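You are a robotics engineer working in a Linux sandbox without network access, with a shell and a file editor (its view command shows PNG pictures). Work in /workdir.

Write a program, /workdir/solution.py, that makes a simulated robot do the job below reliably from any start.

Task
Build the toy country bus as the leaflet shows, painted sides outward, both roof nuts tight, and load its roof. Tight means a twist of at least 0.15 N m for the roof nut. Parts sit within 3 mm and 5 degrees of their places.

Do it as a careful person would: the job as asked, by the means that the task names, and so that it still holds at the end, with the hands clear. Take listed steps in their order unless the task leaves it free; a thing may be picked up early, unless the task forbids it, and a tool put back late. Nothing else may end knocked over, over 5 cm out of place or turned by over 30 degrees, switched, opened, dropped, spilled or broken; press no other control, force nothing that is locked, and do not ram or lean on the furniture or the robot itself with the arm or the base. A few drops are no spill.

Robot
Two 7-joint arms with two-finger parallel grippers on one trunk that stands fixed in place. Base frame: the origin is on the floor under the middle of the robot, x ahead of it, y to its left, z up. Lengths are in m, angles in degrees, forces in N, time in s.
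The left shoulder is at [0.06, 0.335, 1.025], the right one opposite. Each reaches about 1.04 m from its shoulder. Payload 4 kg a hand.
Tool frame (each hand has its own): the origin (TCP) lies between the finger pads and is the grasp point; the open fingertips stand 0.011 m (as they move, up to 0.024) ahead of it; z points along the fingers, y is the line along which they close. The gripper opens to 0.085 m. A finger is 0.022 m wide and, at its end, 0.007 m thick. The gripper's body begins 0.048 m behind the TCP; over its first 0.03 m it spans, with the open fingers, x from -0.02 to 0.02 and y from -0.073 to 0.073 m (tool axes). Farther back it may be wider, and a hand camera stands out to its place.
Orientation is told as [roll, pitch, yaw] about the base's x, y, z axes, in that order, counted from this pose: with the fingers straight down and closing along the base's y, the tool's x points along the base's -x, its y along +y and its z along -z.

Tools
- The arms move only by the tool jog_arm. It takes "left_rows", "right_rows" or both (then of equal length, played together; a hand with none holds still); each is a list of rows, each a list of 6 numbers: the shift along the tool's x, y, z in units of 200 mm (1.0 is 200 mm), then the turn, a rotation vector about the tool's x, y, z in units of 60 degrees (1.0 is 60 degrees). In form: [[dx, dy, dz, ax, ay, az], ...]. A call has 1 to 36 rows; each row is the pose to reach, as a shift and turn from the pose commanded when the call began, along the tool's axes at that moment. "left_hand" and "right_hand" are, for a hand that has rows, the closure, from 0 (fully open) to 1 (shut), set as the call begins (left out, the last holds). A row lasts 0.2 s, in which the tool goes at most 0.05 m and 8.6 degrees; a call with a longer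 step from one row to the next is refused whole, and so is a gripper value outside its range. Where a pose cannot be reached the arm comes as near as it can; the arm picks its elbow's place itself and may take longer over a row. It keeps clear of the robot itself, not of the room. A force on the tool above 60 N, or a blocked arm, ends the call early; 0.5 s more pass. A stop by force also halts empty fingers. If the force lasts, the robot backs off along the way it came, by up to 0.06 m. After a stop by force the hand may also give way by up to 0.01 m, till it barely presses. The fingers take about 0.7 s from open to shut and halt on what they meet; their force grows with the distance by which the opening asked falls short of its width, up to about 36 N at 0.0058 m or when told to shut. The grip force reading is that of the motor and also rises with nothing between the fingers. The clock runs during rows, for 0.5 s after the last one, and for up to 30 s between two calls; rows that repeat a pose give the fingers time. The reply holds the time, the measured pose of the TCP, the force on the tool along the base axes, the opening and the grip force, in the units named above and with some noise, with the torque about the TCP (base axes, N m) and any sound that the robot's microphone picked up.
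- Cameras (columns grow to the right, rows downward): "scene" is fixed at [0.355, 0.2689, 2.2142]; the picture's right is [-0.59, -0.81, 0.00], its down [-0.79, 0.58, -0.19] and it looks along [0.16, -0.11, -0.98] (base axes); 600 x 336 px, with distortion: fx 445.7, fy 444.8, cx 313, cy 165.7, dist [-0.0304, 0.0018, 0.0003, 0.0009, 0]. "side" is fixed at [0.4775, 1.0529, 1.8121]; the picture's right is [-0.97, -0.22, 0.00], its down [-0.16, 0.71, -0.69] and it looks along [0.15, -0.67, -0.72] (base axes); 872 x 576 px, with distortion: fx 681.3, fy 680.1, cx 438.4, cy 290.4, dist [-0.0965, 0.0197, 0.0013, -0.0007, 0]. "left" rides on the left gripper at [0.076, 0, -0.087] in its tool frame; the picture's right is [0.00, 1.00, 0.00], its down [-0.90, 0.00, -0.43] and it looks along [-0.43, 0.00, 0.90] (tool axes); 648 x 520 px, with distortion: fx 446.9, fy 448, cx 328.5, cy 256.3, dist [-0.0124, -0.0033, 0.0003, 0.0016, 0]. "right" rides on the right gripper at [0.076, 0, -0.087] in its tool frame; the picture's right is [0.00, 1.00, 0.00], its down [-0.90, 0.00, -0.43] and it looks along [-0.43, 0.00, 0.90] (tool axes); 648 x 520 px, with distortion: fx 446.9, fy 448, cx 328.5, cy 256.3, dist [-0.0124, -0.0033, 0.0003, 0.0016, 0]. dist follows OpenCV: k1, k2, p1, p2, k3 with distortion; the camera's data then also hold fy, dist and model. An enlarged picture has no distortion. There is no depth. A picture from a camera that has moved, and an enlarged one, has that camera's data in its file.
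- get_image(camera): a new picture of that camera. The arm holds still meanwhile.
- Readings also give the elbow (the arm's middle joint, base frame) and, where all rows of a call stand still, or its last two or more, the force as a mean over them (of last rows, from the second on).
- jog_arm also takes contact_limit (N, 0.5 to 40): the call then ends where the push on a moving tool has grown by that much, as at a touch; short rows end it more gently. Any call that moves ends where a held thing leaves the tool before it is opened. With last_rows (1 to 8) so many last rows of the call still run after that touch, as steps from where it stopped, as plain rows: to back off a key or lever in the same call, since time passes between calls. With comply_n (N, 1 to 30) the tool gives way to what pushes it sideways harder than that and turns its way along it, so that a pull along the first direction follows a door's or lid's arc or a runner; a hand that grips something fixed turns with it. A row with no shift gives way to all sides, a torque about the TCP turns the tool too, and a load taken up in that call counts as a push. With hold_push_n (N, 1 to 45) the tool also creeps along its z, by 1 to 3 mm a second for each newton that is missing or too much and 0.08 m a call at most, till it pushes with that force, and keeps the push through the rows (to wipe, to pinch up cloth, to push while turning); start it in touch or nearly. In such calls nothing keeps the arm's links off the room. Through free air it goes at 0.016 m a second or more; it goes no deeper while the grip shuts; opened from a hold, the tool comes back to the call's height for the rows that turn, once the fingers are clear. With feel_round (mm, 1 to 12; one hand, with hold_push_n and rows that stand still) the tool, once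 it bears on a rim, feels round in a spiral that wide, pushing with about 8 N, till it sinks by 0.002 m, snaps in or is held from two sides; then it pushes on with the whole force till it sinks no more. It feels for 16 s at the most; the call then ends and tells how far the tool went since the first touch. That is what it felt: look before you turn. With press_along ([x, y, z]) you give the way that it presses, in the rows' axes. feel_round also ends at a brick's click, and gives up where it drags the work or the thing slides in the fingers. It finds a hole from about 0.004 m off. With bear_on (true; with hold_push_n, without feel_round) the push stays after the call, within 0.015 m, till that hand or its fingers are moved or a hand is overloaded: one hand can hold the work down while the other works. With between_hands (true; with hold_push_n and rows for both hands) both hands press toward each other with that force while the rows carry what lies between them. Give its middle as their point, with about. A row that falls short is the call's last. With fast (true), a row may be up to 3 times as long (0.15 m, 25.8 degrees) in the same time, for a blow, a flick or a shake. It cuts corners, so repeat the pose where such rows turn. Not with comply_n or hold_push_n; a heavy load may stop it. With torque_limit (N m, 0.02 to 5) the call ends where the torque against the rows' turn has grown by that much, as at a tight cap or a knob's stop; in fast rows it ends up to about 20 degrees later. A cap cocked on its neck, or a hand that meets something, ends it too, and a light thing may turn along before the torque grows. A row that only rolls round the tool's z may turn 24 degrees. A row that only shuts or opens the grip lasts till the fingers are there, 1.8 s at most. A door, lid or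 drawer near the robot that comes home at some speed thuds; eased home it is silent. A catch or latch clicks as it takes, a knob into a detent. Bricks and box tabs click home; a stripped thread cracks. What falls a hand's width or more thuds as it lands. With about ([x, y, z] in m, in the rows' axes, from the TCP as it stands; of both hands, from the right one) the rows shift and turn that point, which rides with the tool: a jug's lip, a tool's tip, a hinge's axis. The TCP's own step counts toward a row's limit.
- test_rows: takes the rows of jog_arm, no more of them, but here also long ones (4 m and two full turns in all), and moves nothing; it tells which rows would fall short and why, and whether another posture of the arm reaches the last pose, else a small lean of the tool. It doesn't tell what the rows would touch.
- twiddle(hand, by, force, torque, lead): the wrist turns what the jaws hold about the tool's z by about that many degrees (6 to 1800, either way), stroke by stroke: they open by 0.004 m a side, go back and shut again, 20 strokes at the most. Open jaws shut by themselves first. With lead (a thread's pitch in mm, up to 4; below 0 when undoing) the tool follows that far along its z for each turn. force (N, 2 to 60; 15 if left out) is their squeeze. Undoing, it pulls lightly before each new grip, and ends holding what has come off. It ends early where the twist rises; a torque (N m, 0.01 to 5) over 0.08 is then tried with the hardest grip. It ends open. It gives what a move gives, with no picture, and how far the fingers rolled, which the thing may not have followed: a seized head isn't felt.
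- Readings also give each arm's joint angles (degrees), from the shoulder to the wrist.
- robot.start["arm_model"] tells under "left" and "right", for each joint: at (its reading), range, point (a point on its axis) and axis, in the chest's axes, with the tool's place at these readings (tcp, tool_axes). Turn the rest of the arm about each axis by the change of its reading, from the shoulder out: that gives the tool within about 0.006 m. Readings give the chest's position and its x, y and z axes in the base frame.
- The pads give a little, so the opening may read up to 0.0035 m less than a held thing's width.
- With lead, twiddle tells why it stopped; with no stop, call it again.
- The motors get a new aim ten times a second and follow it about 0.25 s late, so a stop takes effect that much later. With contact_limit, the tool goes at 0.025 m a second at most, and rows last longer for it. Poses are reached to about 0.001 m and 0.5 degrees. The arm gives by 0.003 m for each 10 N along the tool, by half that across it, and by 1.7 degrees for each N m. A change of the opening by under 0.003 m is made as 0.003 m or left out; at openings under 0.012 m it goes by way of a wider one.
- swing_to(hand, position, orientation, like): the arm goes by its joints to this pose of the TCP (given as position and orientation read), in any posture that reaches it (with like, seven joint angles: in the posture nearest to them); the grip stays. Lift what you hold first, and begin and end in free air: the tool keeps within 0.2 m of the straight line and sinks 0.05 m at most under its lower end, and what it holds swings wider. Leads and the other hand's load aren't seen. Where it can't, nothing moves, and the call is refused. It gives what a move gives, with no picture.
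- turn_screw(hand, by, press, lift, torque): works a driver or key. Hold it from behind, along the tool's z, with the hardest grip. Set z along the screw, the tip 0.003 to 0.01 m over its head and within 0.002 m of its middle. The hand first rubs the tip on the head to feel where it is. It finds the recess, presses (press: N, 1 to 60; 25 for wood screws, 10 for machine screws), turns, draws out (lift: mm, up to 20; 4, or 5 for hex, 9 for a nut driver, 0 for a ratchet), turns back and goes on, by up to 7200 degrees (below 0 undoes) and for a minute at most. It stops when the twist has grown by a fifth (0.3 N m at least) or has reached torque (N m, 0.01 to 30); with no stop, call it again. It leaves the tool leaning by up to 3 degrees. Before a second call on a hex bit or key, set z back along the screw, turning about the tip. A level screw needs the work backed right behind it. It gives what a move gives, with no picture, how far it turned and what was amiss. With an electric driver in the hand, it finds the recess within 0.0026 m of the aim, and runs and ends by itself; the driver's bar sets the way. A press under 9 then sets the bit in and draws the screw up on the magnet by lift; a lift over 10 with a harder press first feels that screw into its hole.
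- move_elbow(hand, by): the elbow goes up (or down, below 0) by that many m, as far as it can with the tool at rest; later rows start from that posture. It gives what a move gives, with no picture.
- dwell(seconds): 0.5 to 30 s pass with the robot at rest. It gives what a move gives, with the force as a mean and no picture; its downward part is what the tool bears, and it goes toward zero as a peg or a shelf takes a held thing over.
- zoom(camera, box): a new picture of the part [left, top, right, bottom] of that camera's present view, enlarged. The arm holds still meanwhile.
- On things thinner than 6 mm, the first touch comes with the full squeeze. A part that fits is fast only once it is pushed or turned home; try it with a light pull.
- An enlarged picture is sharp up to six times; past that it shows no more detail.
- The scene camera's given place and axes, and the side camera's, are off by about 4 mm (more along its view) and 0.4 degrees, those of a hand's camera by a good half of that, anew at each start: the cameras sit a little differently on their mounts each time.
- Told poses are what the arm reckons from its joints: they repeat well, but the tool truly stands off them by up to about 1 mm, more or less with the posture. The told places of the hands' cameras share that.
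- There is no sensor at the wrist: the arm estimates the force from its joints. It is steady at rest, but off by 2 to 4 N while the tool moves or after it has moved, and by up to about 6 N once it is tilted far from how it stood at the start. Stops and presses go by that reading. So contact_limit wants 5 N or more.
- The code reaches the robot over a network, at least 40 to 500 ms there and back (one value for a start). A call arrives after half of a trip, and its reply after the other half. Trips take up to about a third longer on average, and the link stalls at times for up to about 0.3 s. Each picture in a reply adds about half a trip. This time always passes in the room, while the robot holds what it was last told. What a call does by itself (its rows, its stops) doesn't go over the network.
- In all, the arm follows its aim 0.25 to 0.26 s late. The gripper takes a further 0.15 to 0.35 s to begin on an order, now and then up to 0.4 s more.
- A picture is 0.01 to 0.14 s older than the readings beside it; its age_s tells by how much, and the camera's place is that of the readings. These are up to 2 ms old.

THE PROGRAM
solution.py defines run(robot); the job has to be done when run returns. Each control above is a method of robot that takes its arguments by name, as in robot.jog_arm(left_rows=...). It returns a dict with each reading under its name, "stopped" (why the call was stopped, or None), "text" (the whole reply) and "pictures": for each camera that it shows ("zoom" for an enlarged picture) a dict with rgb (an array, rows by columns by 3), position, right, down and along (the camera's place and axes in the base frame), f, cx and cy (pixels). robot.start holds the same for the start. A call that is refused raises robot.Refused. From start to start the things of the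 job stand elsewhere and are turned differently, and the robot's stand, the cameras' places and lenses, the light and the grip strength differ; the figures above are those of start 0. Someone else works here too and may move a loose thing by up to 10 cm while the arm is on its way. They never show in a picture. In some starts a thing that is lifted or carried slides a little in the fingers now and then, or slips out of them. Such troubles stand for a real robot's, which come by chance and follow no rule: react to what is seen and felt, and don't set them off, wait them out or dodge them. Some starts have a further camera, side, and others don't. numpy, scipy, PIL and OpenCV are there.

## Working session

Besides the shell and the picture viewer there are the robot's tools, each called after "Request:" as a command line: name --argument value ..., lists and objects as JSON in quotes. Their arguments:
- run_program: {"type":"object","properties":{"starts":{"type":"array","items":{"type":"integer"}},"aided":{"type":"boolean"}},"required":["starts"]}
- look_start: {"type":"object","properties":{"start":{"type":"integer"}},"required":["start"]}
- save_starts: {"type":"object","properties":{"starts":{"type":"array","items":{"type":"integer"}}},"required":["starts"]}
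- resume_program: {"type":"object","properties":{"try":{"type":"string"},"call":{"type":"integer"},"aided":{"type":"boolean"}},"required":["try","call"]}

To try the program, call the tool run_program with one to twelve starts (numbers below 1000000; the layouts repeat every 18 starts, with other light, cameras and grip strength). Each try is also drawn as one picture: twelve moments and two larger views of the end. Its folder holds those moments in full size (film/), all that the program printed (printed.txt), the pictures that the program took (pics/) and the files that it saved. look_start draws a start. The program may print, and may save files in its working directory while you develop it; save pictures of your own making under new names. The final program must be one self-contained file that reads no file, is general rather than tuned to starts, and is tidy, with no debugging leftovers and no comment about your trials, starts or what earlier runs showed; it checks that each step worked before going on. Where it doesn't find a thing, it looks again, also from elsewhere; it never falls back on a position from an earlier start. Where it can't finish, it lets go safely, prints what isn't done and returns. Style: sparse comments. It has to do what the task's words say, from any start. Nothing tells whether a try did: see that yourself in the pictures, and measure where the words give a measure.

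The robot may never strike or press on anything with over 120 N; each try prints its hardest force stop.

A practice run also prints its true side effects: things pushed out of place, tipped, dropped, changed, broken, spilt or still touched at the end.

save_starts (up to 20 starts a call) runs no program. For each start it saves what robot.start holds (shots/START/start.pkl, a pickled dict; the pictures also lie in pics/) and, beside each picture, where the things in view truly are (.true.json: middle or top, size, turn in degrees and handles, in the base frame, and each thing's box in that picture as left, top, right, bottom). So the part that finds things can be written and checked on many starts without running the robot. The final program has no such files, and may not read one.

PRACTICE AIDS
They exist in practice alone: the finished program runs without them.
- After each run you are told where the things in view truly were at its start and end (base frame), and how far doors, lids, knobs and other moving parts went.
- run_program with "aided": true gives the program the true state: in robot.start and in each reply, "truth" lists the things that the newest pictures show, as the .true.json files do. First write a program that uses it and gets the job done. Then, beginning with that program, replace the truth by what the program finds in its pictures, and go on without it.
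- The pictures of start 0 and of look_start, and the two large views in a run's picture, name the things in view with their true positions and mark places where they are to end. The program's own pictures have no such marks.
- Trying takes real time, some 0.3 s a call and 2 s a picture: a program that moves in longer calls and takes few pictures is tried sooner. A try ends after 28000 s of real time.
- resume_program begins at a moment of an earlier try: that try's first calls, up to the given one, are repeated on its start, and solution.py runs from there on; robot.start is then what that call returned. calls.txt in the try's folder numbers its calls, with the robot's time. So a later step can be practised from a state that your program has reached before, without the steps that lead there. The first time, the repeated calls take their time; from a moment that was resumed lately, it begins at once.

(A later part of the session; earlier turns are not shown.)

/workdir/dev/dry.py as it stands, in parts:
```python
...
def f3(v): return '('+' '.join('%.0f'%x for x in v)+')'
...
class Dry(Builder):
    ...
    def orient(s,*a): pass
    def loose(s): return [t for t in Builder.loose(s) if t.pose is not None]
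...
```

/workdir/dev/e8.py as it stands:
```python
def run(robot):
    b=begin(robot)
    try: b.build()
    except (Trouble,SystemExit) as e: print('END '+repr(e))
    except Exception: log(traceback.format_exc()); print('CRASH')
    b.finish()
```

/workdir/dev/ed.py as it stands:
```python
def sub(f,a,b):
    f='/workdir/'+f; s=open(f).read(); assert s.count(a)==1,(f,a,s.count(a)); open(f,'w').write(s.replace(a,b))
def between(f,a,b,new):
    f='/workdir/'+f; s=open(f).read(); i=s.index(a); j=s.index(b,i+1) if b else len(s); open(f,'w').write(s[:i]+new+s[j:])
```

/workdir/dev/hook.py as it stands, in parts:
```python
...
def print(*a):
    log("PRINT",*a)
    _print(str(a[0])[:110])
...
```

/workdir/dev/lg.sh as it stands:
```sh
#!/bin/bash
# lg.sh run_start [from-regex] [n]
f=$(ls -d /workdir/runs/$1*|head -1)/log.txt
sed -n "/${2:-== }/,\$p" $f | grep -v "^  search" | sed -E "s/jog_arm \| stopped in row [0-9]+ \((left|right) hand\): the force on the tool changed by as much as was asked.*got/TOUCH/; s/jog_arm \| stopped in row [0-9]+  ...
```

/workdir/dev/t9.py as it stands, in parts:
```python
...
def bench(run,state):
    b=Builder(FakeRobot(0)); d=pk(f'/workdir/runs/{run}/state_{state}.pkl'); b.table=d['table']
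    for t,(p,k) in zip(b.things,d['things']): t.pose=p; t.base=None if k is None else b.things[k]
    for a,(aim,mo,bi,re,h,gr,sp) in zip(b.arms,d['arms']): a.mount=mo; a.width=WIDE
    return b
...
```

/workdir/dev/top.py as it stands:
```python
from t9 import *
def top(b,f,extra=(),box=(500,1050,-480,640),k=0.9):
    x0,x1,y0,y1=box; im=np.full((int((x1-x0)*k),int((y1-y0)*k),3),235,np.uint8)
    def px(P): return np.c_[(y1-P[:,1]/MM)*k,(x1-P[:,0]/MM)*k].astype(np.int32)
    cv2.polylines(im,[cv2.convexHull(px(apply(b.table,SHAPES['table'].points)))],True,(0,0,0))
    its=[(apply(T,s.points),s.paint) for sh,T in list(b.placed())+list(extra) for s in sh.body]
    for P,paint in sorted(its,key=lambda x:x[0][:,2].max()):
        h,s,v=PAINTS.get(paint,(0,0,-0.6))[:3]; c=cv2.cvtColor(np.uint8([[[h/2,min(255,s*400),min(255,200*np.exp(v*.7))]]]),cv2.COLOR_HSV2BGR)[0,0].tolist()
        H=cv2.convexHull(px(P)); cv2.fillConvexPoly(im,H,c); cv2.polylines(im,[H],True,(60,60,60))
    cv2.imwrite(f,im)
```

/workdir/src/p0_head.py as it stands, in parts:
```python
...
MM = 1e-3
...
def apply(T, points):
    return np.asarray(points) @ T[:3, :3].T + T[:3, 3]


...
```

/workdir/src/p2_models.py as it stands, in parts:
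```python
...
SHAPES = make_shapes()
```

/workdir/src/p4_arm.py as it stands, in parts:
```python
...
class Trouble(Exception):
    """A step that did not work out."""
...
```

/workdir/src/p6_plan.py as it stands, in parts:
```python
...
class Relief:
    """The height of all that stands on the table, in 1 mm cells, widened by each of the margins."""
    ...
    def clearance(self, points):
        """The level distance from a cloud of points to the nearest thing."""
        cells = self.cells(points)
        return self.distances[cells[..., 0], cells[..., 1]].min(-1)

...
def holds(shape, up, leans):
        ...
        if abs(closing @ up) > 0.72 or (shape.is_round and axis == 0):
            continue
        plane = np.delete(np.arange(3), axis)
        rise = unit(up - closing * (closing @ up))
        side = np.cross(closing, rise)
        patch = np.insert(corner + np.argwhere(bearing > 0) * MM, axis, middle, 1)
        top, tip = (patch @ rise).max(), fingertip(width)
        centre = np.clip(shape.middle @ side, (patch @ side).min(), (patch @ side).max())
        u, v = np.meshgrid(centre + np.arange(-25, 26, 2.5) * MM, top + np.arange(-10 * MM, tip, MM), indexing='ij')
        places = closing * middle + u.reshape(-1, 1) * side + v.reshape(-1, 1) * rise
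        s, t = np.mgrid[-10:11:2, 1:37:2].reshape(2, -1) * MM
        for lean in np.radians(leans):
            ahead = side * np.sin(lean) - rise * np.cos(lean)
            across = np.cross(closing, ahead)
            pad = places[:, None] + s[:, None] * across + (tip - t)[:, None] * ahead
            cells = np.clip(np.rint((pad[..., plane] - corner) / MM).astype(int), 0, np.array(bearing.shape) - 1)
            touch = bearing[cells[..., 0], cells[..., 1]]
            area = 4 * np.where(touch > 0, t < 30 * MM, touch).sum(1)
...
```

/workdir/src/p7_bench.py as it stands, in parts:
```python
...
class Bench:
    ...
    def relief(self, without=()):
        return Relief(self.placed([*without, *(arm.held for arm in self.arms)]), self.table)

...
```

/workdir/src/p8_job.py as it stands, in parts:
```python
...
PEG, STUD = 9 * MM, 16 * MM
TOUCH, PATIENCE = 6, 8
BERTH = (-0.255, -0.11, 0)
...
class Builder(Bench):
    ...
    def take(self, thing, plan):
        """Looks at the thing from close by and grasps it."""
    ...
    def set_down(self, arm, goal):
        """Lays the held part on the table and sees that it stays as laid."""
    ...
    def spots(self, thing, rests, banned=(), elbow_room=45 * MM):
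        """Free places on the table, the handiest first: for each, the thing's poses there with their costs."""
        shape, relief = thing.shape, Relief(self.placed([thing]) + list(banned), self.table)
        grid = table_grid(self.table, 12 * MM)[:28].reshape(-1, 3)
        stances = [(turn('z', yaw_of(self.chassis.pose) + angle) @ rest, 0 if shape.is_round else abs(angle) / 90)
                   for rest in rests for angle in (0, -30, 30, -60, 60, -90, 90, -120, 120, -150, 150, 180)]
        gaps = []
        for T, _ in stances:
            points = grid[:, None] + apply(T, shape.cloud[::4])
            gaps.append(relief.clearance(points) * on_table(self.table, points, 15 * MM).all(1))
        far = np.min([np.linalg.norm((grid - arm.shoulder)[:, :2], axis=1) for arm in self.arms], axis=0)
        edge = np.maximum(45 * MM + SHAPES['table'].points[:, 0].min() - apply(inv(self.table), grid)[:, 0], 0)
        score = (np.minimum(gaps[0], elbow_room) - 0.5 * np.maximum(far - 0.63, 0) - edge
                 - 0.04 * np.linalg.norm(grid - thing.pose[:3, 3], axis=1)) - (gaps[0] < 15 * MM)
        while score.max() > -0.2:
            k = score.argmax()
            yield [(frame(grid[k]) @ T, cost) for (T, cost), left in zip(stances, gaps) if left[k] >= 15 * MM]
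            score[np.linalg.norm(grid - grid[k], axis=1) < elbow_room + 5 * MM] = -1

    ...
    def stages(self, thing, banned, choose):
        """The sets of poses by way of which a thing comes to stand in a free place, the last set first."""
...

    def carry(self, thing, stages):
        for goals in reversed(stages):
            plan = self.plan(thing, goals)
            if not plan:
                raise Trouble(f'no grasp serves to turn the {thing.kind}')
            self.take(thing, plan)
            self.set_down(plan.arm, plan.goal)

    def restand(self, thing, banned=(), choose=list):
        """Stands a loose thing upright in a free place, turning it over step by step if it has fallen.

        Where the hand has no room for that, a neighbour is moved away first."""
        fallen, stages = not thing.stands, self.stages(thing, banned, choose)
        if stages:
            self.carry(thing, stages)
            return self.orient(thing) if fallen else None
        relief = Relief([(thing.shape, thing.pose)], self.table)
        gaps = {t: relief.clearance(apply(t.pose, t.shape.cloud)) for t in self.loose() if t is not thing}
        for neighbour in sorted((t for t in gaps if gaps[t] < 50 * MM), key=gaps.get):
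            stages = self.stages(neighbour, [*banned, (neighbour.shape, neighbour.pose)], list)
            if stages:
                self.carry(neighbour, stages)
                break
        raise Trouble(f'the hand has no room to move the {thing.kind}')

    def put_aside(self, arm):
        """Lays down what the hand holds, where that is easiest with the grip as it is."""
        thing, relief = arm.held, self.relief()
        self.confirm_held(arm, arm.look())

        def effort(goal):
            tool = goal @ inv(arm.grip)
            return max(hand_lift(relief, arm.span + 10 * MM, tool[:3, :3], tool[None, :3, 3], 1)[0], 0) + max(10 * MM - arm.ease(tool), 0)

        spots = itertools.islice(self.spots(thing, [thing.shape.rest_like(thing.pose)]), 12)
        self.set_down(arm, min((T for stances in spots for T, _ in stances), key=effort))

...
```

View /workdir/v/top.png

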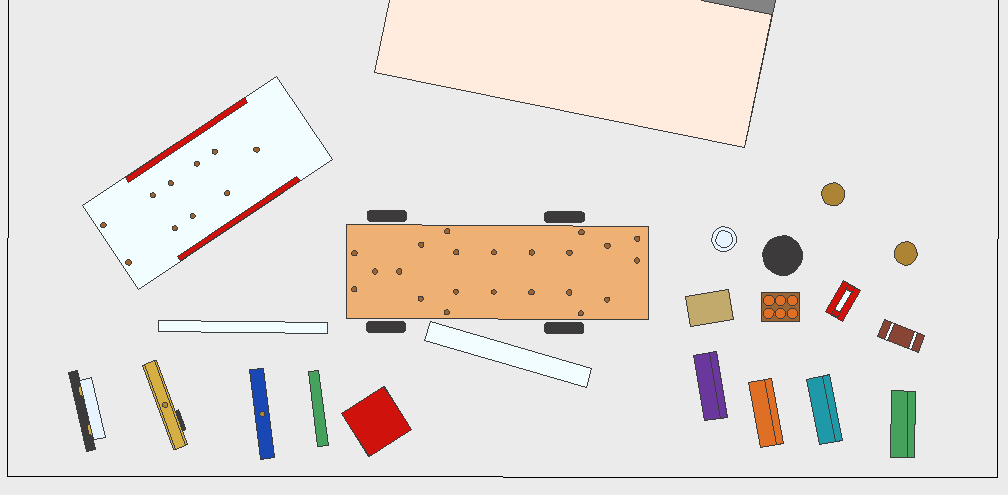

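```bash
cd /workdir/dev; export OMP_NUM_THREADS=1 OPENBLAS_NUM_THREADS=1; python3 --version; python3 - <<'E'
from ed import *
sub('src/p6_plan.py',"""        u, v = np.meshgrid(centre + np.arange(-25, 26, 2.5) * MM, top + np.arange(-10 * MM, tip, MM), indexing='ij')
""","""        along = centre + np.r_[-85:-30:10, -25:26:2.5, 35:90:10] * MM
        along = along[(along > (patch @ side).min() - 25 * MM) & (along < (patch @ side).max() + 25 * MM)]
        u, v = np.meshgrid(along, top + np.arange(-10 * MM, tip, MM), indexing='ij')
""")
sub('src/p8_job.py',"""        edge = np.maximum(45 * MM + SHAPES['table'].points[:, 0].min() - apply(inv(self.table), grid)[:, 0], 0)
""","""        brink = np.abs(apply(inv(self.table), grid)[:, :2]) - SHAPES['table'].points.max(0)[:2]
        edge = np.maximum(brink + (elbow_room, 100 * MM), 0) @ (1, 0.5)
""")
between('src/p8_job.py',"        fallen, stages = not thing.stands","    def put_aside","""        relief = Relief([(thing.shape, thing.pose)], self.table)
        gaps = {t: relief.clearance(apply(t.pose, t.shape.cloud)) for t in self.loose() if t is not thing}
        neighbours = sorted((t for t in gaps if gaps[t] < 50 * MM), key=gaps.get)
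        while not (stages := self.stages(thing, banned, choose)):
            if not neighbours:
                raise Trouble(f'the hand has no room to move the {thing.kind}')
            other = neighbours.pop(0)
            self.carry(other, self.stages(other, [*banned, (other.shape, other.pose)], list) or [])
        self.carry(thing, stages)

""")
between('src/p8_job.py',"    def carry(self","    def restand","""    def carry(self, thing, stages):
        fallen = not thing.stands
        for goals in reversed(stages):
            plan = self.plan(thing, goals)
            if not plan:
                raise Trouble(f'no grasp serves to turn the {thing.kind}')
            self.take(thing, plan)
            self.set_down(plan.arm, plan.goal)
        if fallen:
            self.orient(thing)

""")
E
cat > t10.py <<'E'
from top import *
for st in (83,146):
    b=bench('019_start2',st); t=[t for t in b.things if t.kind=='board' and not t.stands][0]; t0=time.time()
    s=b.stages(t,(),list); print(st,s and len(s),time.time()-t0)
    if s:
        p=b.plan(t,s[-1]); print(p.merit,p.arm.hand,f3(p.grasp[:3,3]/MM),f3(p.grasp[:3,2]),p.opening,f3(p.goal[:3,3]/MM),f3(p.goal[2,:3]))
E
python3 t10.py; bash dryall.sh; cat /tmp/all.txt | head -70
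```

```text
Python 3.13.15
83 2 11.74744701385498
-8.15825940738326 left (55.0 22.5 11.0) (-0.3 -0.9 0.0) 0.027999999999999997 (636.9 68.9 833.4) (1.0 0.0 0.0)
146 2 13.387299060821533
-7.745865391674237 right (65.0 18.5 11.0) (-0.8 -0.6 0.0) 0.03 (611.4 26.5 833.4) (1.0 0.0 0.0)
layout 0 22
   nut m1.0 right w25 o37 at (-2 0 27) yaw 155>150 lean (-2 -5) ease 22 115 (780 -398)>(686 -388)
   nut m0.0 right w25 o37 at (-2 0 29) yaw 184>90 lean (1 -20) ease 19 95 (869 -250)>(686 -388)
   takes 28 40s ['bonnet', 'board', 'orange seat', 'sack', 'nut']
layout 1 22
   teal seat m-0.1 right w74 o85 at (0 0 38) yaw 250>277 lean (5 -2) ease 192 1 (590 -292)>(707 -14)
   nut m0.5 right w25 o37 at (-2 0 28) yaw 183>90 lean (1 -15) ease 12 103 (853 -288)>(674 -328)
   takes 27 23s ['bonnet', 'board', 'orange seat', 'sack', 'nut']
layout 2 22
   nut m1.0 right w25 o37 at (-2 0 28) yaw 185>90 lean (1 -15) ease 29 119 (834 -286)>(602 -364)
   takes 26 23s ['bonnet', 'board', 'orange seat', 'sack', 'nut']
layout 3 22
   takes 26 20s ['bonnet', 'board', 'orange seat', 'sack', 'nut']
layout 4 22
   nut m0.1 right w25 o37 at (-5 0 28) yaw 180>60 lean (-0 -20) ease 22 34 (874 -308)>(662 -388)
   oranges m0.1 right w32 o44 at (12 0 31) yaw 265>270 lean (25 -2) ease 83 86 (715 -209)>(637 4)
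   takes 26 22s ['bonnet', 'board', 'orange seat', 'sack', 'nut']
layout 5 17
   takes 21 14s ['bonnet', 'board', 'orange seat', 'sack']
layout 6 22
   nut m1.0 right w25 o37 at (-2 0 28) yaw 189>90 lean (2 -15) ease 26 119 (834 -239)>(638 -364)
   takes 26 19s ['bonnet', 'board', 'orange seat', 'sack', 'nut']
layout 7 22
   nut m-0.1 right w25 o37 at (-5 0 28) yaw 219>210 lean (16 -19) ease 44 36 (845 -212)>(674 212)
   takes 28 19s ['bonnet', 'board', 'orange seat', 'sack', 'wheel', 'nut']
layout 8 22
   takes 26 15s ['bonnet', 'board', 'orange seat', 'sack', 'nut']
layout 9 17
   takes 20 21s ['bonnet', 'board', 'orange seat']
layout 10 22
   nut m0.9 right w25 o37 at (0 0 28) yaw 189>120 lean (2 -10) ease 43 166 (790 -396)>(578 -364)
   takes 26 30s ['board', 'orange seat', 'sack', 'nut']
layout 11 17
   teal seat m0.6 left w74 o85 at (8 0 41) yaw 78>98 lean (-39 8) ease 13 68 (584 -295)>(726 -10)
   takes 20 15s ['bonnet', 'board', 'orange seat', 'sack']
layout 12 17
   takes 21 16s ['bonnet', 'board', 'orange seat', 'sack']
layout 13 22
   teal seat m0.8 left w74 o85 at (8 0 38) yaw 74>82 lean (-34 10) ease 7 40 (579 -277)>(712 51)
   nut m1.0 right w25 o37 at (-2 0 27) yaw 154>90 lean (-2 -4) ease 20 112 (783 -309)>(638 -280)
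   oranges m0.9 right w32 o44 at (2 0 30) yaw 98>90 lean (10 1) ease 77 46 (695 -229)>(637 4)
   takes 28 25s ['bonnet', 'board', 'orange seat', 'crest', 'sack', 'nut']
layout 14 17
   teal seat m-3.4 left w8 o20 at (9 -55 46) yaw 151>194 lean (-27 -48) ease 176 154 (589 -294)>(749 -3)
   ! teal seat: reach -10
   ! teal seat: reach -20
   takes 20 14s ['bonnet', 'board', 'orange seat', 'sack']
layout 15 17
   teal seat m1.0 left w74 o85 at (10 0 41) yaw 90>108 lean (-40 -0) ease 22 111 (611 -299)>(725 52)
   takes 21 15s ['bonnet', 'board', 'orange seat', 'sack']
layout 16 17
   takes 21 14s ['bonnet', 'board', 'orange seat', 'sack']
layout 17 22
   teal seat m0.7 left w74 o85 at (10 0 44) yaw 89>92 lean (-45 1) ease 25 68 (621 -294)>(714 0)
   nut m0.1 right w25 o37 at (-5 0 28) yaw 184>90 lean (1 -20) ease 29 115 (861 -248)>(662 -376)
   nut m1.0 right w25 o37 at (-2 0 28) yaw 178>60 lean (-0 -15) ease 36 37 (828 -369)>(662 -376)
   takes 27 22s ['bonnet', 'board', 'orange seat', 'sack', 'nut']
```

```bash
cd /workdir/dev; export OMP_NUM_THREADS=1 OPENBLAS_NUM_THREADS=1; python3 - <<'E'
from ed import *
sub('src/p8_job.py',"""        if not plan:
            self.restand(thing, choose""","""        if not plan or plan.merit < AWKWARD:
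            self.restand(thing, choose""")
sub('src/p8_job.py',"TOUCH, PATIENCE = 6, 8","TOUCH, PATIENCE, AWKWARD = 6, 8, -2.5")
E
python3 dry.py 14; cd ..; dev/build.sh dev/hook.py dev/e8.py
```

```text
layout 14 17
   takes 21 27s ['bonnet', 'board', 'orange seat', 'teal seat', 'sack']
1945 solution.py
```

Request:
run_program --starts '[104,113,117,119,120,124]'

```text
start 104: the program ran to its end; ended at 1756 s after 715 calls; force stops 0; side effects: none; picture: runs/020_start104/film.png
truly, at the start (base frame, m): bus chassis middle [0.754, 0.075, 0.769], turned -88.0 degrees; radiator grille middle [0.595, 0.547, 0.761], turned -115.0 degrees; bus bonnet middle [0.568, 0.222, 0.76], turned -85.0 degrees; windscreen frame middle [0.622, 0.458, 0.792], turned -76.0 degrees; bus tailboard middle [0.63, 0.368, 0.792], turned -75.0 degrees; green bus seat middle [0.624, -0.1, 0.765], turned -78.0 degrees; orange bus seat middle [0.602, -0.225, 0.765], turned -84.0 degrees; purple bus seat middle [0.615, -0.164, 0.765], turned -76.0 degrees; teal bus seat middle [0.589, -0.294, 0.765], turned -119.0 degrees; bus side board middle [0.584, 0.039, 0.751], turned -93.0 degrees; bus side board middle [0.63, 0.08, 0.751], turned -82.0 degrees; bus roof middle [0.767, 0.425, 0.751], turned -91.0 degrees; roof crest middle [0.623, 0.29, 0.751], turned -91.0 degrees; bus ladder middle [0.624, -0.397, 0.792], turned -107.0 degrees; toy coffee sack middle [0.714, -0.159, 0.755], turned -96.0 degrees; toy orange load middle [0.7, -0.246, 0.754], turned -112.0 degrees
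truly, at the end (base frame, m): bus chassis middle [0.618, -0.028, 0.769], turned -89.0 degrees; radiator grille middle [0.615, 0.136, 0.811], turned -89.0 degrees; bus bonnet middle [0.616, 0.094, 0.81], turned -90.0 degrees; windscreen frame middle [0.616, 0.055, 0.842], turned -89.0 degrees; bus tailboard middle [0.621, -0.15, 0.842], turned -89.0 degrees; green bus seat middle [0.618, 0.018, 0.815], turned -89.0 degrees; orange bus seat middle [0.618, -0.024, 0.815], turned -89.0 degrees; purple bus seat middle [0.619, -0.066, 0.815], turned -89.0 degrees; teal bus seat middle [0.619, -0.108, 0.815], turned -89.0 degrees; bus side board middle [0.573, -0.047, 0.801], turned -89.0 degrees; bus side board middle [0.663, -0.046, 0.801], turned 91.0 degrees; bus roof middle [0.618, -0.04, 0.889], turned -88.0 degrees; roof crest middle [0.615, 0.082, 0.898], turned -89.0 degrees; bus ladder middle [0.647, -0.183, 0.842], turned -89.0 degrees; toy coffee sack middle [0.595, 0.006, 0.902], turned -88.0 degrees; toy orange load middle [0.639, 0.007, 0.901], turned -89.0 degrees
Trouble: the sack is not where it was.
Trouble: the left arm was stopped: stopped in row 4 (left hand): the held thing left the tool; the commanded p
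The bus is built and loaded.

start 113: the program ran to its end; ended at 1814 s after 877 calls; force stops 0; side effects: none; picture: runs/020_start113/film.png
truly, at the start (base frame, m): bus chassis middle [0.753, 0.087, 0.769], turned -95.0 degrees; radiator grille middle [0.605, 0.516, 0.761], turned -104.0 degrees; bus bonnet middle [0.577, 0.217, 0.76], turned -87.0 degrees; windscreen frame middle [0.615, 0.449, 0.792], turned -96.0 degrees; bus tailboard middle [0.589, 0.385, 0.792], turned -86.0 degrees; green bus seat middle [0.576, -0.096, 0.765], turned -91.0 degrees; orange bus seat middle [0.621, -0.236, 0.765], turned -89.0 degrees; purple bus seat middle [0.593, -0.17, 0.765], turned -73.0 degrees; teal bus seat middle [0.621, -0.286, 0.765], turned -101.0 degrees; bus side board middle [0.573, 0.06, 0.751], turned -94.0 degrees; bus side board middle [0.645, 0.055, 0.751], turned -92.0 degrees; bus roof middle [0.751, 0.436, 0.751], turned -86.0 degrees; roof crest middle [0.613, 0.335, 0.751], turned -88.0 degrees; bus ladder middle [0.568, -0.381, 0.792], turned -62.0 degrees; toy coffee sack middle [0.705, -0.168, 0.755], turned -70.0 degrees; toy orange load middle [0.704, -0.274, 0.754], turned -99.0 degrees
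truly, at the end (base frame, m): bus chassis middle [0.616, -0.024, 0.769], turned -89.0 degrees; radiator grille middle [0.614, 0.14, 0.811], turned -89.0 degrees; bus bonnet middle [0.615, 0.099, 0.81], turned -91.0 degrees; windscreen frame middle [0.615, 0.06, 0.842], turned -90.0 degrees; bus tailboard middle [0.618, -0.146, 0.842], turned -90.0 degrees; green bus seat middle [0.616, 0.023, 0.815], turned -89.0 degrees; orange bus seat middle [0.617, -0.02, 0.815], turned -89.0 degrees; purple bus seat middle [0.617, -0.061, 0.815], turned -89.0 degrees; teal bus seat middle [0.618, -0.104, 0.815], turned -89.0 degrees; bus side board middle [0.662, -0.042, 0.801], turned 91.0 degrees; bus side board middle [0.572, -0.043, 0.801], turned -89.0 degrees; bus roof middle [0.617, -0.034, 0.889], turned -89.0 degrees; roof crest middle [0.614, 0.087, 0.898], turned -89.0 degrees; bus ladder middle [0.644, -0.178, 0.842], turned -88.0 degrees; toy coffee sack middle [0.594, 0.011, 0.902], turned -89.0 degrees; toy orange load middle [0.638, 0.012, 0.901], turned -89.0 degrees
Trouble: the green seat did not go onto its pegs.
Trouble: the right arm was stopped: stopped in row 8 (right hand): the held thing left the tool; the commanded
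Trouble: the right arm was stopped: stopped in row 4 (right hand): the held thing left the tool; the commanded
Trouble: the right arm was stopped: stopped in row 5 (right hand): the held thing left the tool; the commanded
Trouble: the sack is not where it was.
The bus is built and loaded.

start 117: the program ran to its end; ended at 1401 s after 612 calls; force stops 0; side effects: none; picture: runs/020_start117/film.png
truly, at the start (base frame, m): bus chassis middle [0.736, 0.064, 0.769], turned -86.0 degrees; radiator grille middle [0.59, 0.526, 0.761], turned -98.0 degrees; bus bonnet middle [0.587, 0.212, 0.76], turned -107.0 degrees; windscreen frame middle [0.588, 0.459, 0.792], turned -86.0 degrees; bus tailboard middle [0.592, 0.388, 0.792], turned -96.0 degrees; green bus seat middle [0.599, -0.091, 0.765], turned -91.0 degrees; orange bus seat middle [0.619, -0.219, 0.765], turned -105.0 degrees; purple bus seat middle [0.589, -0.149, 0.765], turned -60.0 degrees; teal bus seat middle [0.625, -0.298, 0.765], turned -85.0 degrees; bus side board middle [0.566, 0.061, 0.751], turned -86.0 degrees; bus side board middle [0.625, 0.052, 0.751], turned -92.0 degrees; bus roof middle [0.763, 0.409, 0.751], turned -79.0 degrees; roof crest middle [0.591, 0.336, 0.751], turned -87.0 degrees; bus ladder middle [0.598, -0.386, 0.792], turned -69.0 degrees; toy coffee sack middle [0.716, -0.153, 0.755], turned -98.0 degrees; toy orange load middle [0.703, -0.249, 0.754], turned -93.0 degrees
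truly, at the end (base frame, m): bus chassis middle [0.617, -0.027, 0.769], turned -90.0 degrees; radiator grille middle [0.617, 0.137, 0.811], turned -90.0 degrees; bus bonnet middle [0.617, 0.096, 0.81], turned -91.0 degrees; windscreen frame middle [0.617, 0.056, 0.842], turned -90.0 degrees; bus tailboard middle [0.618, -0.149, 0.842], turned -90.0 degrees; green bus seat middle [0.617, 0.019, 0.815], turned -90.0 degrees; orange bus seat middle [0.617, -0.023, 0.815], turned -90.0 degrees; purple bus seat middle [0.617, -0.065, 0.815], turned -91.0 degrees; teal bus seat middle [0.617, -0.107, 0.815], turned -90.0 degrees; bus side board middle [0.573, -0.046, 0.801], turned -90.0 degrees; bus side board middle [0.662, -0.045, 0.801], turned 90.0 degrees; bus roof middle [0.617, -0.039, 0.889], turned -89.0 degrees; roof crest middle [0.615, 0.083, 0.898], turned -89.0 degrees; bus ladder middle [0.644, -0.182, 0.842], turned -89.0 degrees; toy coffee sack middle [0.594, 0.007, 0.902], turned -89.0 degrees; toy orange load middle [0.638, 0.007, 0.901], turned -89.0 degrees
The bus is built and loaded.

start 119: the program ran to its end; ended at 1481 s after 691 calls; force stops 0; side effects: none; picture: runs/020_start119/film.png
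truly, at the start (base frame, m): bus chassis middle [0.755, 0.089, 0.769], turned -91.0 degrees; radiator grille middle [0.606, 0.548, 0.761], turned -98.0 degrees; bus bonnet middle [0.634, 0.206, 0.76], turned -82.0 degrees; windscreen frame middle [0.597, 0.443, 0.792], turned -90.0 degrees; bus tailboard middle [0.622, 0.4, 0.792], turned -86.0 degrees; green bus seat middle [0.599, -0.09, 0.765], turned -75.0 degrees; orange bus seat middle [0.593, -0.232, 0.765], turned -93.0 degrees; purple bus seat middle [0.598, -0.174, 0.765], turned -94.0 degrees; teal bus seat middle [0.584, -0.295, 0.765], turned -102.0 degrees; bus side board middle [0.551, 0.119, 0.751], turned -90.0 degrees; bus side board middle [0.599, 0.053, 0.751], turned -85.0 degrees; bus roof middle [0.759, 0.439, 0.751], turned -86.0 degrees; roof crest middle [0.623, 0.293, 0.751], turned -115.0 degrees; bus ladder middle [0.609, -0.378, 0.792], turned -74.0 degrees; toy coffee sack middle [0.694, -0.174, 0.755], turned -79.0 degrees; toy orange load middle [0.692, -0.277, 0.754], turned -91.0 degrees
truly, at the end (base frame, m): bus chassis middle [0.62, -0.026, 0.769], turned -89.0 degrees; radiator grille middle [0.618, 0.137, 0.811], turned -89.0 degrees; bus bonnet middle [0.619, 0.096, 0.81], turned -91.0 degrees; windscreen frame middle [0.619, 0.057, 0.842], turned -90.0 degrees; bus tailboard middle [0.621, -0.148, 0.842], turned -90.0 degrees; green bus seat middle [0.619, 0.02, 0.815], turned -89.0 degrees; orange bus seat middle [0.62, -0.022, 0.815], turned -89.0 degrees; purple bus seat middle [0.621, -0.064, 0.815], turned -89.0 degrees; teal bus seat middle [0.621, -0.106, 0.815], turned -89.0 degrees; bus side board middle [0.575, -0.045, 0.801], turned -89.0 degrees; bus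 side board middle [0.665, -0.044, 0.801], turned 91.0 degrees; bus roof middle [0.62, -0.038, 0.889], turned -89.0 degrees; roof crest middle [0.617, 0.084, 0.898], turned -89.0 degrees; bus ladder middle [0.648, -0.181, 0.842], turned -89.0 degrees; toy coffee sack middle [0.597, 0.008, 0.902], turned -89.0 degrees; toy orange load middle [0.641, 0.008, 0.901], turned -89.0 degrees
Trouble: the teal seat does not sit in its place.
Trouble: the board left the hand.
The bus is built and loaded.

start 120: the program ran to its end; ended at 1511 s after 699 calls; force stops 0; side effects: none; picture: runs/020_start120/film.png
truly, at the start (base frame, m): bus chassis middle [0.744, 0.073, 0.769], turned -89.0 degrees; radiator grille middle [0.591, 0.492, 0.761], turned -67.0 degrees; bus bonnet middle [0.592, 0.236, 0.76], turned -72.0 degrees; windscreen frame middle [0.589, 0.412, 0.792], turned -85.0 degrees; bus tailboard middle [0.625, 0.36, 0.792], turned -107.0 degrees; green bus seat middle [0.592, -0.079, 0.765], turned -118.0 degrees; orange bus seat middle [0.602, -0.225, 0.765], turned -91.0 degrees; purple bus seat middle [0.607, -0.158, 0.765], turned -107.0 degrees; teal bus seat middle [0.592, -0.293, 0.765], turned -64.0 degrees; bus side board middle [0.576, 0.085, 0.751], turned -79.0 degrees; bus side board middle [0.637, 0.061, 0.751], turned -96.0 degrees; bus roof middle [0.763, 0.455, 0.751], turned -87.0 degrees; roof crest middle [0.589, 0.306, 0.751], turned -89.0 degrees; bus ladder middle [0.583, -0.376, 0.792], turned -83.0 degrees; toy coffee sack middle [0.694, -0.139, 0.755], turned -77.0 degrees; toy orange load middle [0.704, -0.224, 0.754], turned -116.0 degrees
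truly, at the end (base frame, m): bus chassis middle [0.62, -0.026, 0.769], turned -90.0 degrees; radiator grille middle [0.62, 0.138, 0.811], turned -90.0 degrees; bus bonnet middle [0.62, 0.096, 0.81], turned -91.0 degrees; windscreen frame middle [0.619, 0.056, 0.842], turned -90.0 degrees; bus tailboard middle [0.621, -0.148, 0.842], turned -90.0 degrees; green bus seat middle [0.62, 0.02, 0.815], turned -90.0 degrees; orange bus seat middle [0.62, -0.022, 0.815], turned -90.0 degrees; purple bus seat middle [0.621, -0.064, 0.815], turned -90.0 degrees; teal bus seat middle [0.62, -0.106, 0.815], turned -90.0 degrees; bus side board middle [0.575, -0.045, 0.801], turned -90.0 degrees; bus side board middle [0.666, -0.045, 0.801], turned 90.0 degrees; bus roof middle [0.621, -0.037, 0.889], turned -89.0 degrees; roof crest middle [0.619, 0.084, 0.898], turned -89.0 degrees; bus ladder middle [0.647, -0.181, 0.842], turned 90.0 degrees; toy coffee sack middle [0.598, 0.008, 0.902], turned -89.0 degrees; toy orange load middle [0.642, 0.008, 0.901], turned -89.0 degrees
Trouble: the ladder did not go onto its pegs.
The bus is built and loaded.

start 124: the program ran to its end; ended at 1243 s after 607 calls; force stops 0; side effects: none; picture: runs/020_start124/film.png
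truly, at the start (base frame, m): bus chassis middle [0.74, 0.09, 0.769], turned -86.0 degrees; radiator grille middle [0.606, 0.546, 0.761], turned -72.0 degrees; bus bonnet middle [0.6, 0.248, 0.76], turned -103.0 degrees; windscreen frame middle [0.593, 0.444, 0.792], turned -97.0 degrees; bus tailboard middle [0.614, 0.363, 0.792], turned -116.0 degrees; green bus seat middle [0.594, -0.075, 0.765], turned -85.0 degrees; orange bus seat middle [0.63, -0.225, 0.765], turned -99.0 degrees; purple bus seat middle [0.585, -0.171, 0.765], turned -95.0 degrees; teal bus seat middle [0.58, -0.301, 0.765], turned -81.0 degrees; bus side board middle [0.58, 0.098, 0.751], turned -83.0 degrees; bus side board middle [0.629, 0.066, 0.751], turned -89.0 degrees; bus roof middle [0.777, 0.418, 0.751], turned -78.0 degrees; roof crest middle [0.601, 0.309, 0.751], turned -88.0 degrees; bus ladder middle [0.578, -0.365, 0.792], turned -58.0 degrees; toy coffee sack middle [0.71, -0.145, 0.755], turned -80.0 degrees; toy orange load middle [0.7, -0.223, 0.754], turned -89.0 degrees
truly, at the end (base frame, m): bus chassis middle [0.617, -0.025, 0.769], turned -90.0 degrees; radiator grille middle [0.617, 0.139, 0.811], turned -90.0 degrees; bus bonnet middle [0.617, 0.098, 0.81], turned -91.0 degrees; windscreen frame middle [0.617, 0.057, 0.842], turned -90.0 degrees; bus tailboard middle [0.618, -0.147, 0.842], turned -91.0 degrees; green bus seat middle [0.618, 0.02, 0.815], turned -90.0 degrees; orange bus seat middle [0.617, -0.021, 0.815], turned -90.0 degrees; purple bus seat middle [0.618, -0.063, 0.815], turned -90.0 degrees; teal bus seat middle [0.618, -0.105, 0.815], turned -90.0 degrees; bus side board middle [0.572, -0.043, 0.801], turned -90.0 degrees; bus side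 board middle [0.662, -0.043, 0.801], turned 90.0 degrees; bus roof middle [0.617, -0.037, 0.889], turned -89.0 degrees; roof crest middle [0.616, 0.084, 0.898], turned -89.0 degrees; bus ladder middle [0.644, -0.18, 0.842], turned -90.0 degrees; toy coffee sack middle [0.595, 0.008, 0.902], turned -90.0 degrees; toy orange load middle [0.639, 0.008, 0.901], turned -89.0 degrees
Trouble: the board is not where it was.
The bus is built and loaded.
```

```bash
cd /workdir; ls runs/020_start104 | head -8; for s in 104 113 117 119 120 124; do echo "--- $s"; grep -E "twiddle" runs/020_start$s/log.txt | sed -E 's/ +/ /g' | cut -c1-230; done | head -40
```

```text
calls.txt
film
film.png
fits
log.txt
pics
printed.txt
solution.py
--- 104
 #416 twiddle | fingers rolled: 790.0 / strokes: 5 [[-1.3, -1.4, -0.5]]
 #419 twiddle | fingers rolled: 720.0 / strokes: 5 [[1.4, -1.1, 0.4]]
 #422 twiddle | fingers rolled: 669.0 / strokes: 6 / stopped: the twist at the wrist rose to the torque asked for [[-1.0, -2.2, 1.5]]
 #425 twiddle | fingers rolled: 71.0 / strokes: 3 / stopped: the twist at the wrist rose to the torque asked for [[0.8, -1.0, 0.7]]
 #461 twiddle | fingers rolled: 820.0 / strokes: 6 [[-0.4, -1.5, -0.6]]
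 #464 twiddle | fingers rolled: 720.0 / strokes: 5 [[-0.3, -2.5, -0.4]]
 #467 twiddle | fingers rolled: 619.0 / strokes: 6 / stopped: the twist at the wrist rose to the torque asked for [[-0.2, -2.1, -1.0]]
 #470 twiddle | fingers rolled: 281.0 / strokes: 5 / stopped: it turns too hard, or the strokes slip, at about 0.27 N m [[-0.4, -2.8, -1.1]]
 #473 twiddle | fingers rolled: 562.0 / strokes: 8 [[0.4, -2.1, -1.2]]
 #478 twiddle | fingers rolled: 671.0 / strokes: 7 [[1.2, -2.6, -0.1]]
 #481 twiddle | fingers rolled: 456.0 / strokes: 9 [[0.2, -2.3, 0.0]]
 #484 twiddle | fingers rolled: 38.0 / strokes: 2 / stopped: the twist at the wrist rose to the torque asked for [[0.3, -3.0, -0.6]]
 #487 twiddle | fingers rolled: 172.0 / strokes: 4 / stopped: the twist at the wrist rose to the torque asked for [[-1.5, -2.8, 0.2]]
--- 113
 #511 twiddle | fingers rolled: 790.0 / strokes: 5 [[0.5, 0.0, 0.8]]
 #514 twiddle | fingers rolled: 720.0 / strokes: 5 [[0.7, 0.3, 2.3]]
 #517 twiddle | fingers rolled: 644.0 / strokes: 6 / stopped: the twist at the wrist rose to the torque asked for [[0.3, -0.8, 0.6]]
 #520 twiddle | fingers rolled: 2.0 / strokes: 2 / stopped: the twist at the wrist rose to the torque asked for [[0.5, -1.6, 1.3]]
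 #635 twiddle | fingers rolled: 1000.0 / strokes: 6 [[-1.5, -1.4, 0.3]]
 #638 twiddle | fingers rolled: 720.0 / strokes: 5 [[-0.1, -1.3, 1.3]]
 #641 twiddle | fingers rolled: 464.0 / strokes: 5 / stopped: the twist at the wrist rose to the torque asked for [[-0.9, 0.1, 1.8]]
 #644 twiddle | fingers rolled: 2.0 / strokes: 2 / stopped: the twist at the wrist rose to the torque asked for [[0.7, -1.5, 0.9]]
--- 117
 #376 twiddle | fingers rolled: 940.0 / strokes: 6 [[-1.0, 1.3, 1.1]]
 #379 twiddle | fingers rolled: 720.0 / strokes: 5 [[-1.2, 2.4, -0.2]]
 #382 twiddle | fingers rolled: 515.0 / strokes: 5 / stopped: the twist at the wrist rose to the torque asked for [[0.0, 2.4, -0.9]]
 #385 twiddle | fingers rolled: 2.0 / strokes: 2 / stopped: the twist at the wrist rose to the torque asked for [[-0.7, 1.1, 0.9]]
 #421 twiddle | fingers rolled: 820.0 / strokes: 6 [[-2.3, 1.8, 0.3]]
 #424 twiddle | fingers rolled: 720.0 / strokes: 5 [[-0.3, -0.5, 1.0]]
 #427 twiddle | fingers rolled: 644.0 / strokes: 6 / stopped: the twist at the wrist rose to the torque asked for [[-0.5, 2.9, 2.0]]
 #430 twiddle | fingers rolled: 1.0 / strokes: 2 / stopped: the twist at the wrist rose to the torque asked for [[-0.4, 3.2, 2.1]]
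--- 119
 #481 twiddle | fingers rolled: 790.0 / strokes: 5 [[0.1, -0.7, -1.1]]
 #484 twiddle | fingers rolled: 900.0 / strokes: 6 [[0.7, 1.5, -0.8]]
 #487 twiddle | fingers rolled: 490.0 / strokes: 5 / stopped: the twist at the wrist rose to the torque asked for [[0.1, 0.9, -0.7]]
 #490 twiddle | fingers rolled: 2.0 / strokes: 2 / stopped: the twist at the wrist rose to the torque asked for [[0.2, 2.0, -0.8]]
 #509 twiddle | fingers rolled: 820.0 / strokes: 6 [[1.5, 1.3, -1.4]]
 #512 twiddle | fingers rolled: 720.0 / strokes: 5 [[1.6, 0.5, -2.0]]
 #515 twiddle | fingers rolled: 644.0 / strokes: 6 / stopped: the twist at the wrist rose to the torque asked for [[0.8, 1.5, -1.1]]
```

View /workdir/runs/020_start113/film.png

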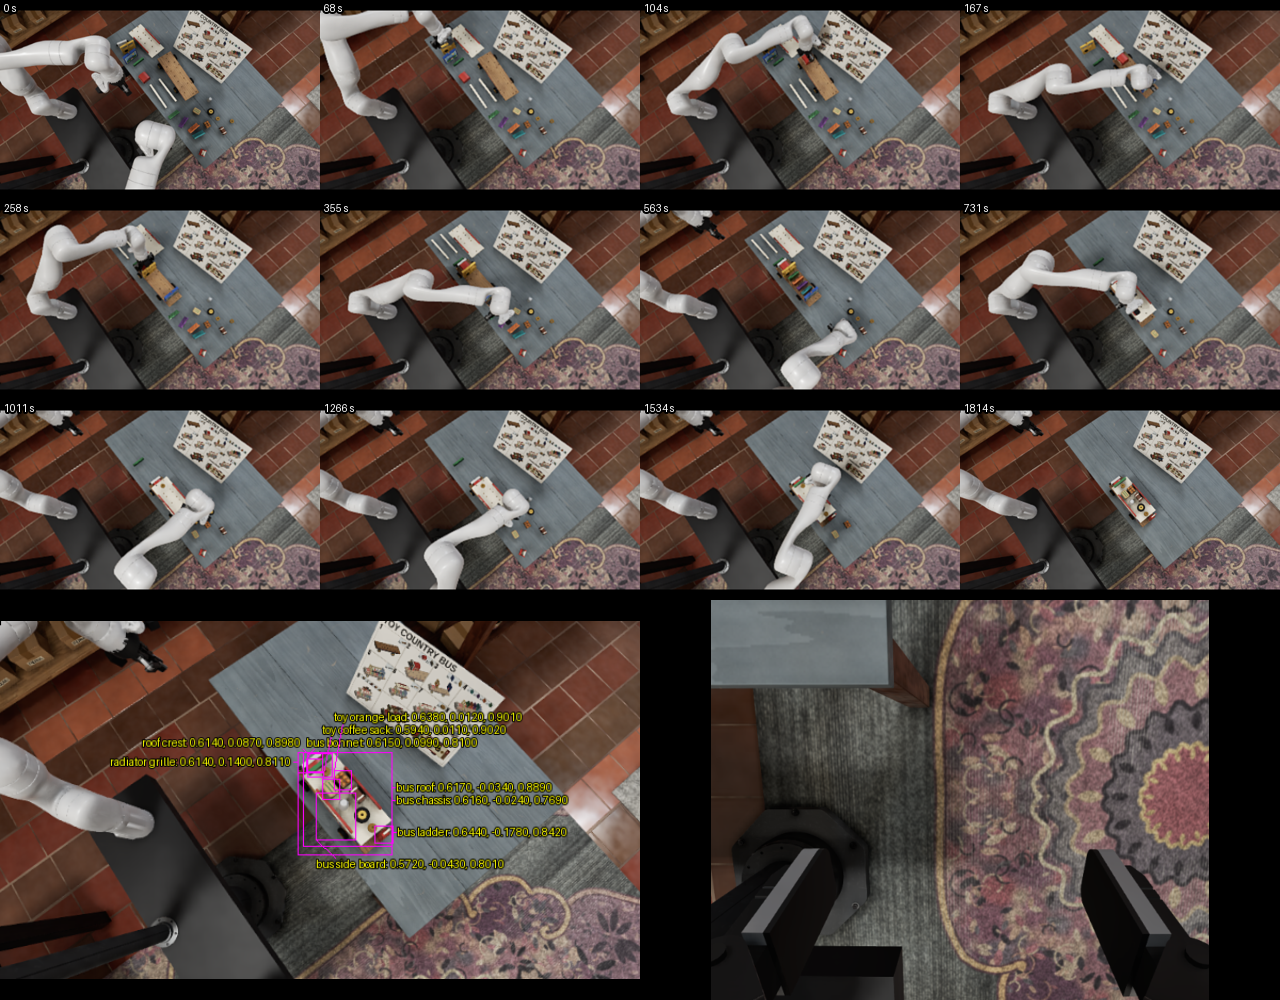

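```bash
cd /workdir; W=150 dev/lg.sh 020_start104 "#461 twiddle" 26; for s in 119 120 124; do grep -E "twiddle" runs/020_start$s/log.txt | sed -E 's/.*rolled: ([0-9.]+) .*strokes: ([0-9]+)( \/ stopped: (.{20}))?.*/\1\4;/' | tr '\n' ' '; echo; done; grep -h "sound" runs/020_*/log.txt | cut -c1-160 | head; cat dev/ps.py
```

```text
 #461 twiddle | fingers rolled: 820.0 / strokes: 6 [[-0.4, -1.5, -0.6]]
 #462 fit roof q0.95 (-0.1 -0.9 0.1)(0.0 0.0 0.0)
 #464 twiddle | fingers rolled: 720.0 / strokes: 5 [[-0.3, -2.5, -0.4]]
 #465 fit roof q0.95 (0.1 0.1 -0.2)(0.0 0.0 -0.0)
 #467 twiddle | fingers rolled: 619.0 / strokes: 6 / stopped: the twist at the wrist rose to the torque asked for [[-0.2, -2.1, -1.0]]
 #468 fit roof q0.79 (2.2 -0.2 0.3)(-0.0 0.0 -0.1)
 #470 twiddle | fingers rolled: 281.0 / strokes: 5 / stopped: it turns too hard, or the strokes slip, at about 0.27 N m [[-0.4, -2.8, -1.1]]
 #471 fit roof q0.96 (-1.8 0.7 -0.1)(0.0 0.0 -0.0)
 #473 twiddle | fingers rolled: 562.0 / strokes: 8 [[0.4, -2.1, -1.2]]
 #474 fit roof q0.94 (-0.2 -0.0 -0.2)(0.0 0.0 0.3)
 #478 twiddle | fingers rolled: 671.0 / strokes: 7 [[1.2, -2.6, -0.1]]
 #479 fit roof q0.94 (-0.9 0.0 0.4)(-0.0 0.0 0.2)
 #481 twiddle | fingers rolled: 456.0 / strokes: 9 [[0.2, -2.3, 0.0]]
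 #482 fit roof q0.97 (0.4 0.0 -0.2)(0.0 0.0 -0.1)
 #484 twiddle | fingers rolled: 38.0 / strokes: 2 / stopped: the twist at the wrist rose to the torque asked for [[0.3, -3.0, -0.6]]
 #485 fit roof q0.95 (0.0 0.0 0.1)(0.0 -0.0 -0.0)
 #487 twiddle | fingers rolled: 172.0 / strokes: 4 / stopped: the twist at the wrist rose to the torque asked for [[-1.5, -2.8, 0.2]]
 #488 fit roof q0.91 (-0.6 0.0 -0.4)(0.0 -0.0 0.0)
 #490 fit roof q0.94 (0.4 -0.1 0.0)(0.0 -0.0 0.0)
 #490 fit nut q0.92 (-1.0 -0.4 0.8)(0.0 -0.0 -0.0)
 misfit check (0.8 1.1)
== #490 t1407 cpu163 ladder
 #490 t1407 take ladder m3.1 right w38 o50 at (5.0 0.0 97.5) yaw 72>92 lean (4.7 -1.6) ease 110 95 from (623.7 -396.9) to (648.1 -181.7)
 #493 fit ladder q0.91 (0.1 0.2 -0.3)(0.0 0.0 0.0)
 #497 gripped 38.1 (-0.3 0.0 -0.2)(0.0 -0.1 0.0)
 #501 fit ladder held q0.89 (-0.1 0.7 -0.0)(-0.2 0.1 0.0)
790.0; 900.0; 490.0the twist at the wri; 2.0the twist at the wri; 820.0; 720.0; 644.0the twist at the wri; 2.0the twist at the wri; 
790.0; 720.0; 670.0the twist at the wri; 2.0the twist at the wri; 820.0; 720.0; 612.0the twist at the wri; 1.0the twist at the wri; 
790.0; 720.0; 670.0the twist at the wri; 2.0the twist at the wri; 820.0; 720.0; 618.0the twist at the wri; 2.0the twist at the wri; 
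import sys,cv2,numpy as np,glob,os
# usage: ps.py run:n ... -> v/s.jpg
ims=[]
for a in sys.argv[1:]:
    if ':' in a: run,a=a.split(':')
    f=glob.glob(f'/workdir/runs/{run}/pics/{int(a):03d}_*.png')[0]
    im=cv2.resize(cv2.imread(f),(648,520)); cv2.putText(im,run+' '+os.path.basename(f),(5,20),0,0.6,(0,255,255),2); ims.append(im)
c=2 if len(ims)<=4 else 3
while len(ims)%c: ims.append(ims[0]*0)
cv2.imwrite('/workdir/v/s.jpg',np.vstack([np.hstack(ims[i:i+c]) for i in range(0,len(ims),c)]),[1,88])
```

```bash
cd /workdir; python3 - <<'E'
import cv2,numpy as np,glob
ims=[]
for n in (462,465,468,471,474,479,482,488):
    f=glob.glob(f'runs/020_start104/pics/{n:03d}_*.png')[0]; im=cv2.imread(f)[230:470,170:490]; im=cv2.resize(im,(400,300)); cv2.putText(im,str(n),(5,20),0,0.6,(0,255,255),2); ims.append(im)
cv2.imwrite('v/s.jpg',np.vstack([np.hstack(ims[:4]),np.hstack(ims[4:])]),[1,88])
E
grep -nE "^ *4(6[0-9]|7[0-9]|8[0-9])\b" runs/020_start104/calls.txt | cut -c1-200 | head -30
```

```text
460:460 898.0 s jog_arm
461:461 959.0 s twiddle
462:462 959.1 s get_image
463:463 960.8 s jog_arm
464:464 1020.3 s twiddle
465:465 1020.3 s get_image
466:466 1021.3 s jog_arm
467:467 1087.7 s twiddle
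468:468 1087.8 s get_image
469:469 1088.7 s jog_arm
470:470 1131.4 s twiddle
471:471 1131.5 s get_image
472:472 1133.2 s jog_arm
473:473 1203.4 s twiddle
474:474 1203.4 s get_image
475:475 1208.6 s jog_arm
476:476 1213.6 s jog_arm
477:477 1215.2 s jog_arm
478:478 1279.2 s twiddle
479:479 1279.2 s get_image
480:480 1280.2 s jog_arm
481:481 1360.0 s twiddle
482:482 1360.0 s get_image
483:483 1360.9 s jog_arm
484:484 1376.1 s twiddle
485:485 1376.2 s get_image
486:486 1377.1 s jog_arm
487:487 1405.8 s twiddle
488:488 1405.9 s get_image
489:489 1406.8 s jog_armTraceback (most recent call last):
  File "<stdin>", line 4, in <module>
IndexError: list index out of range
```

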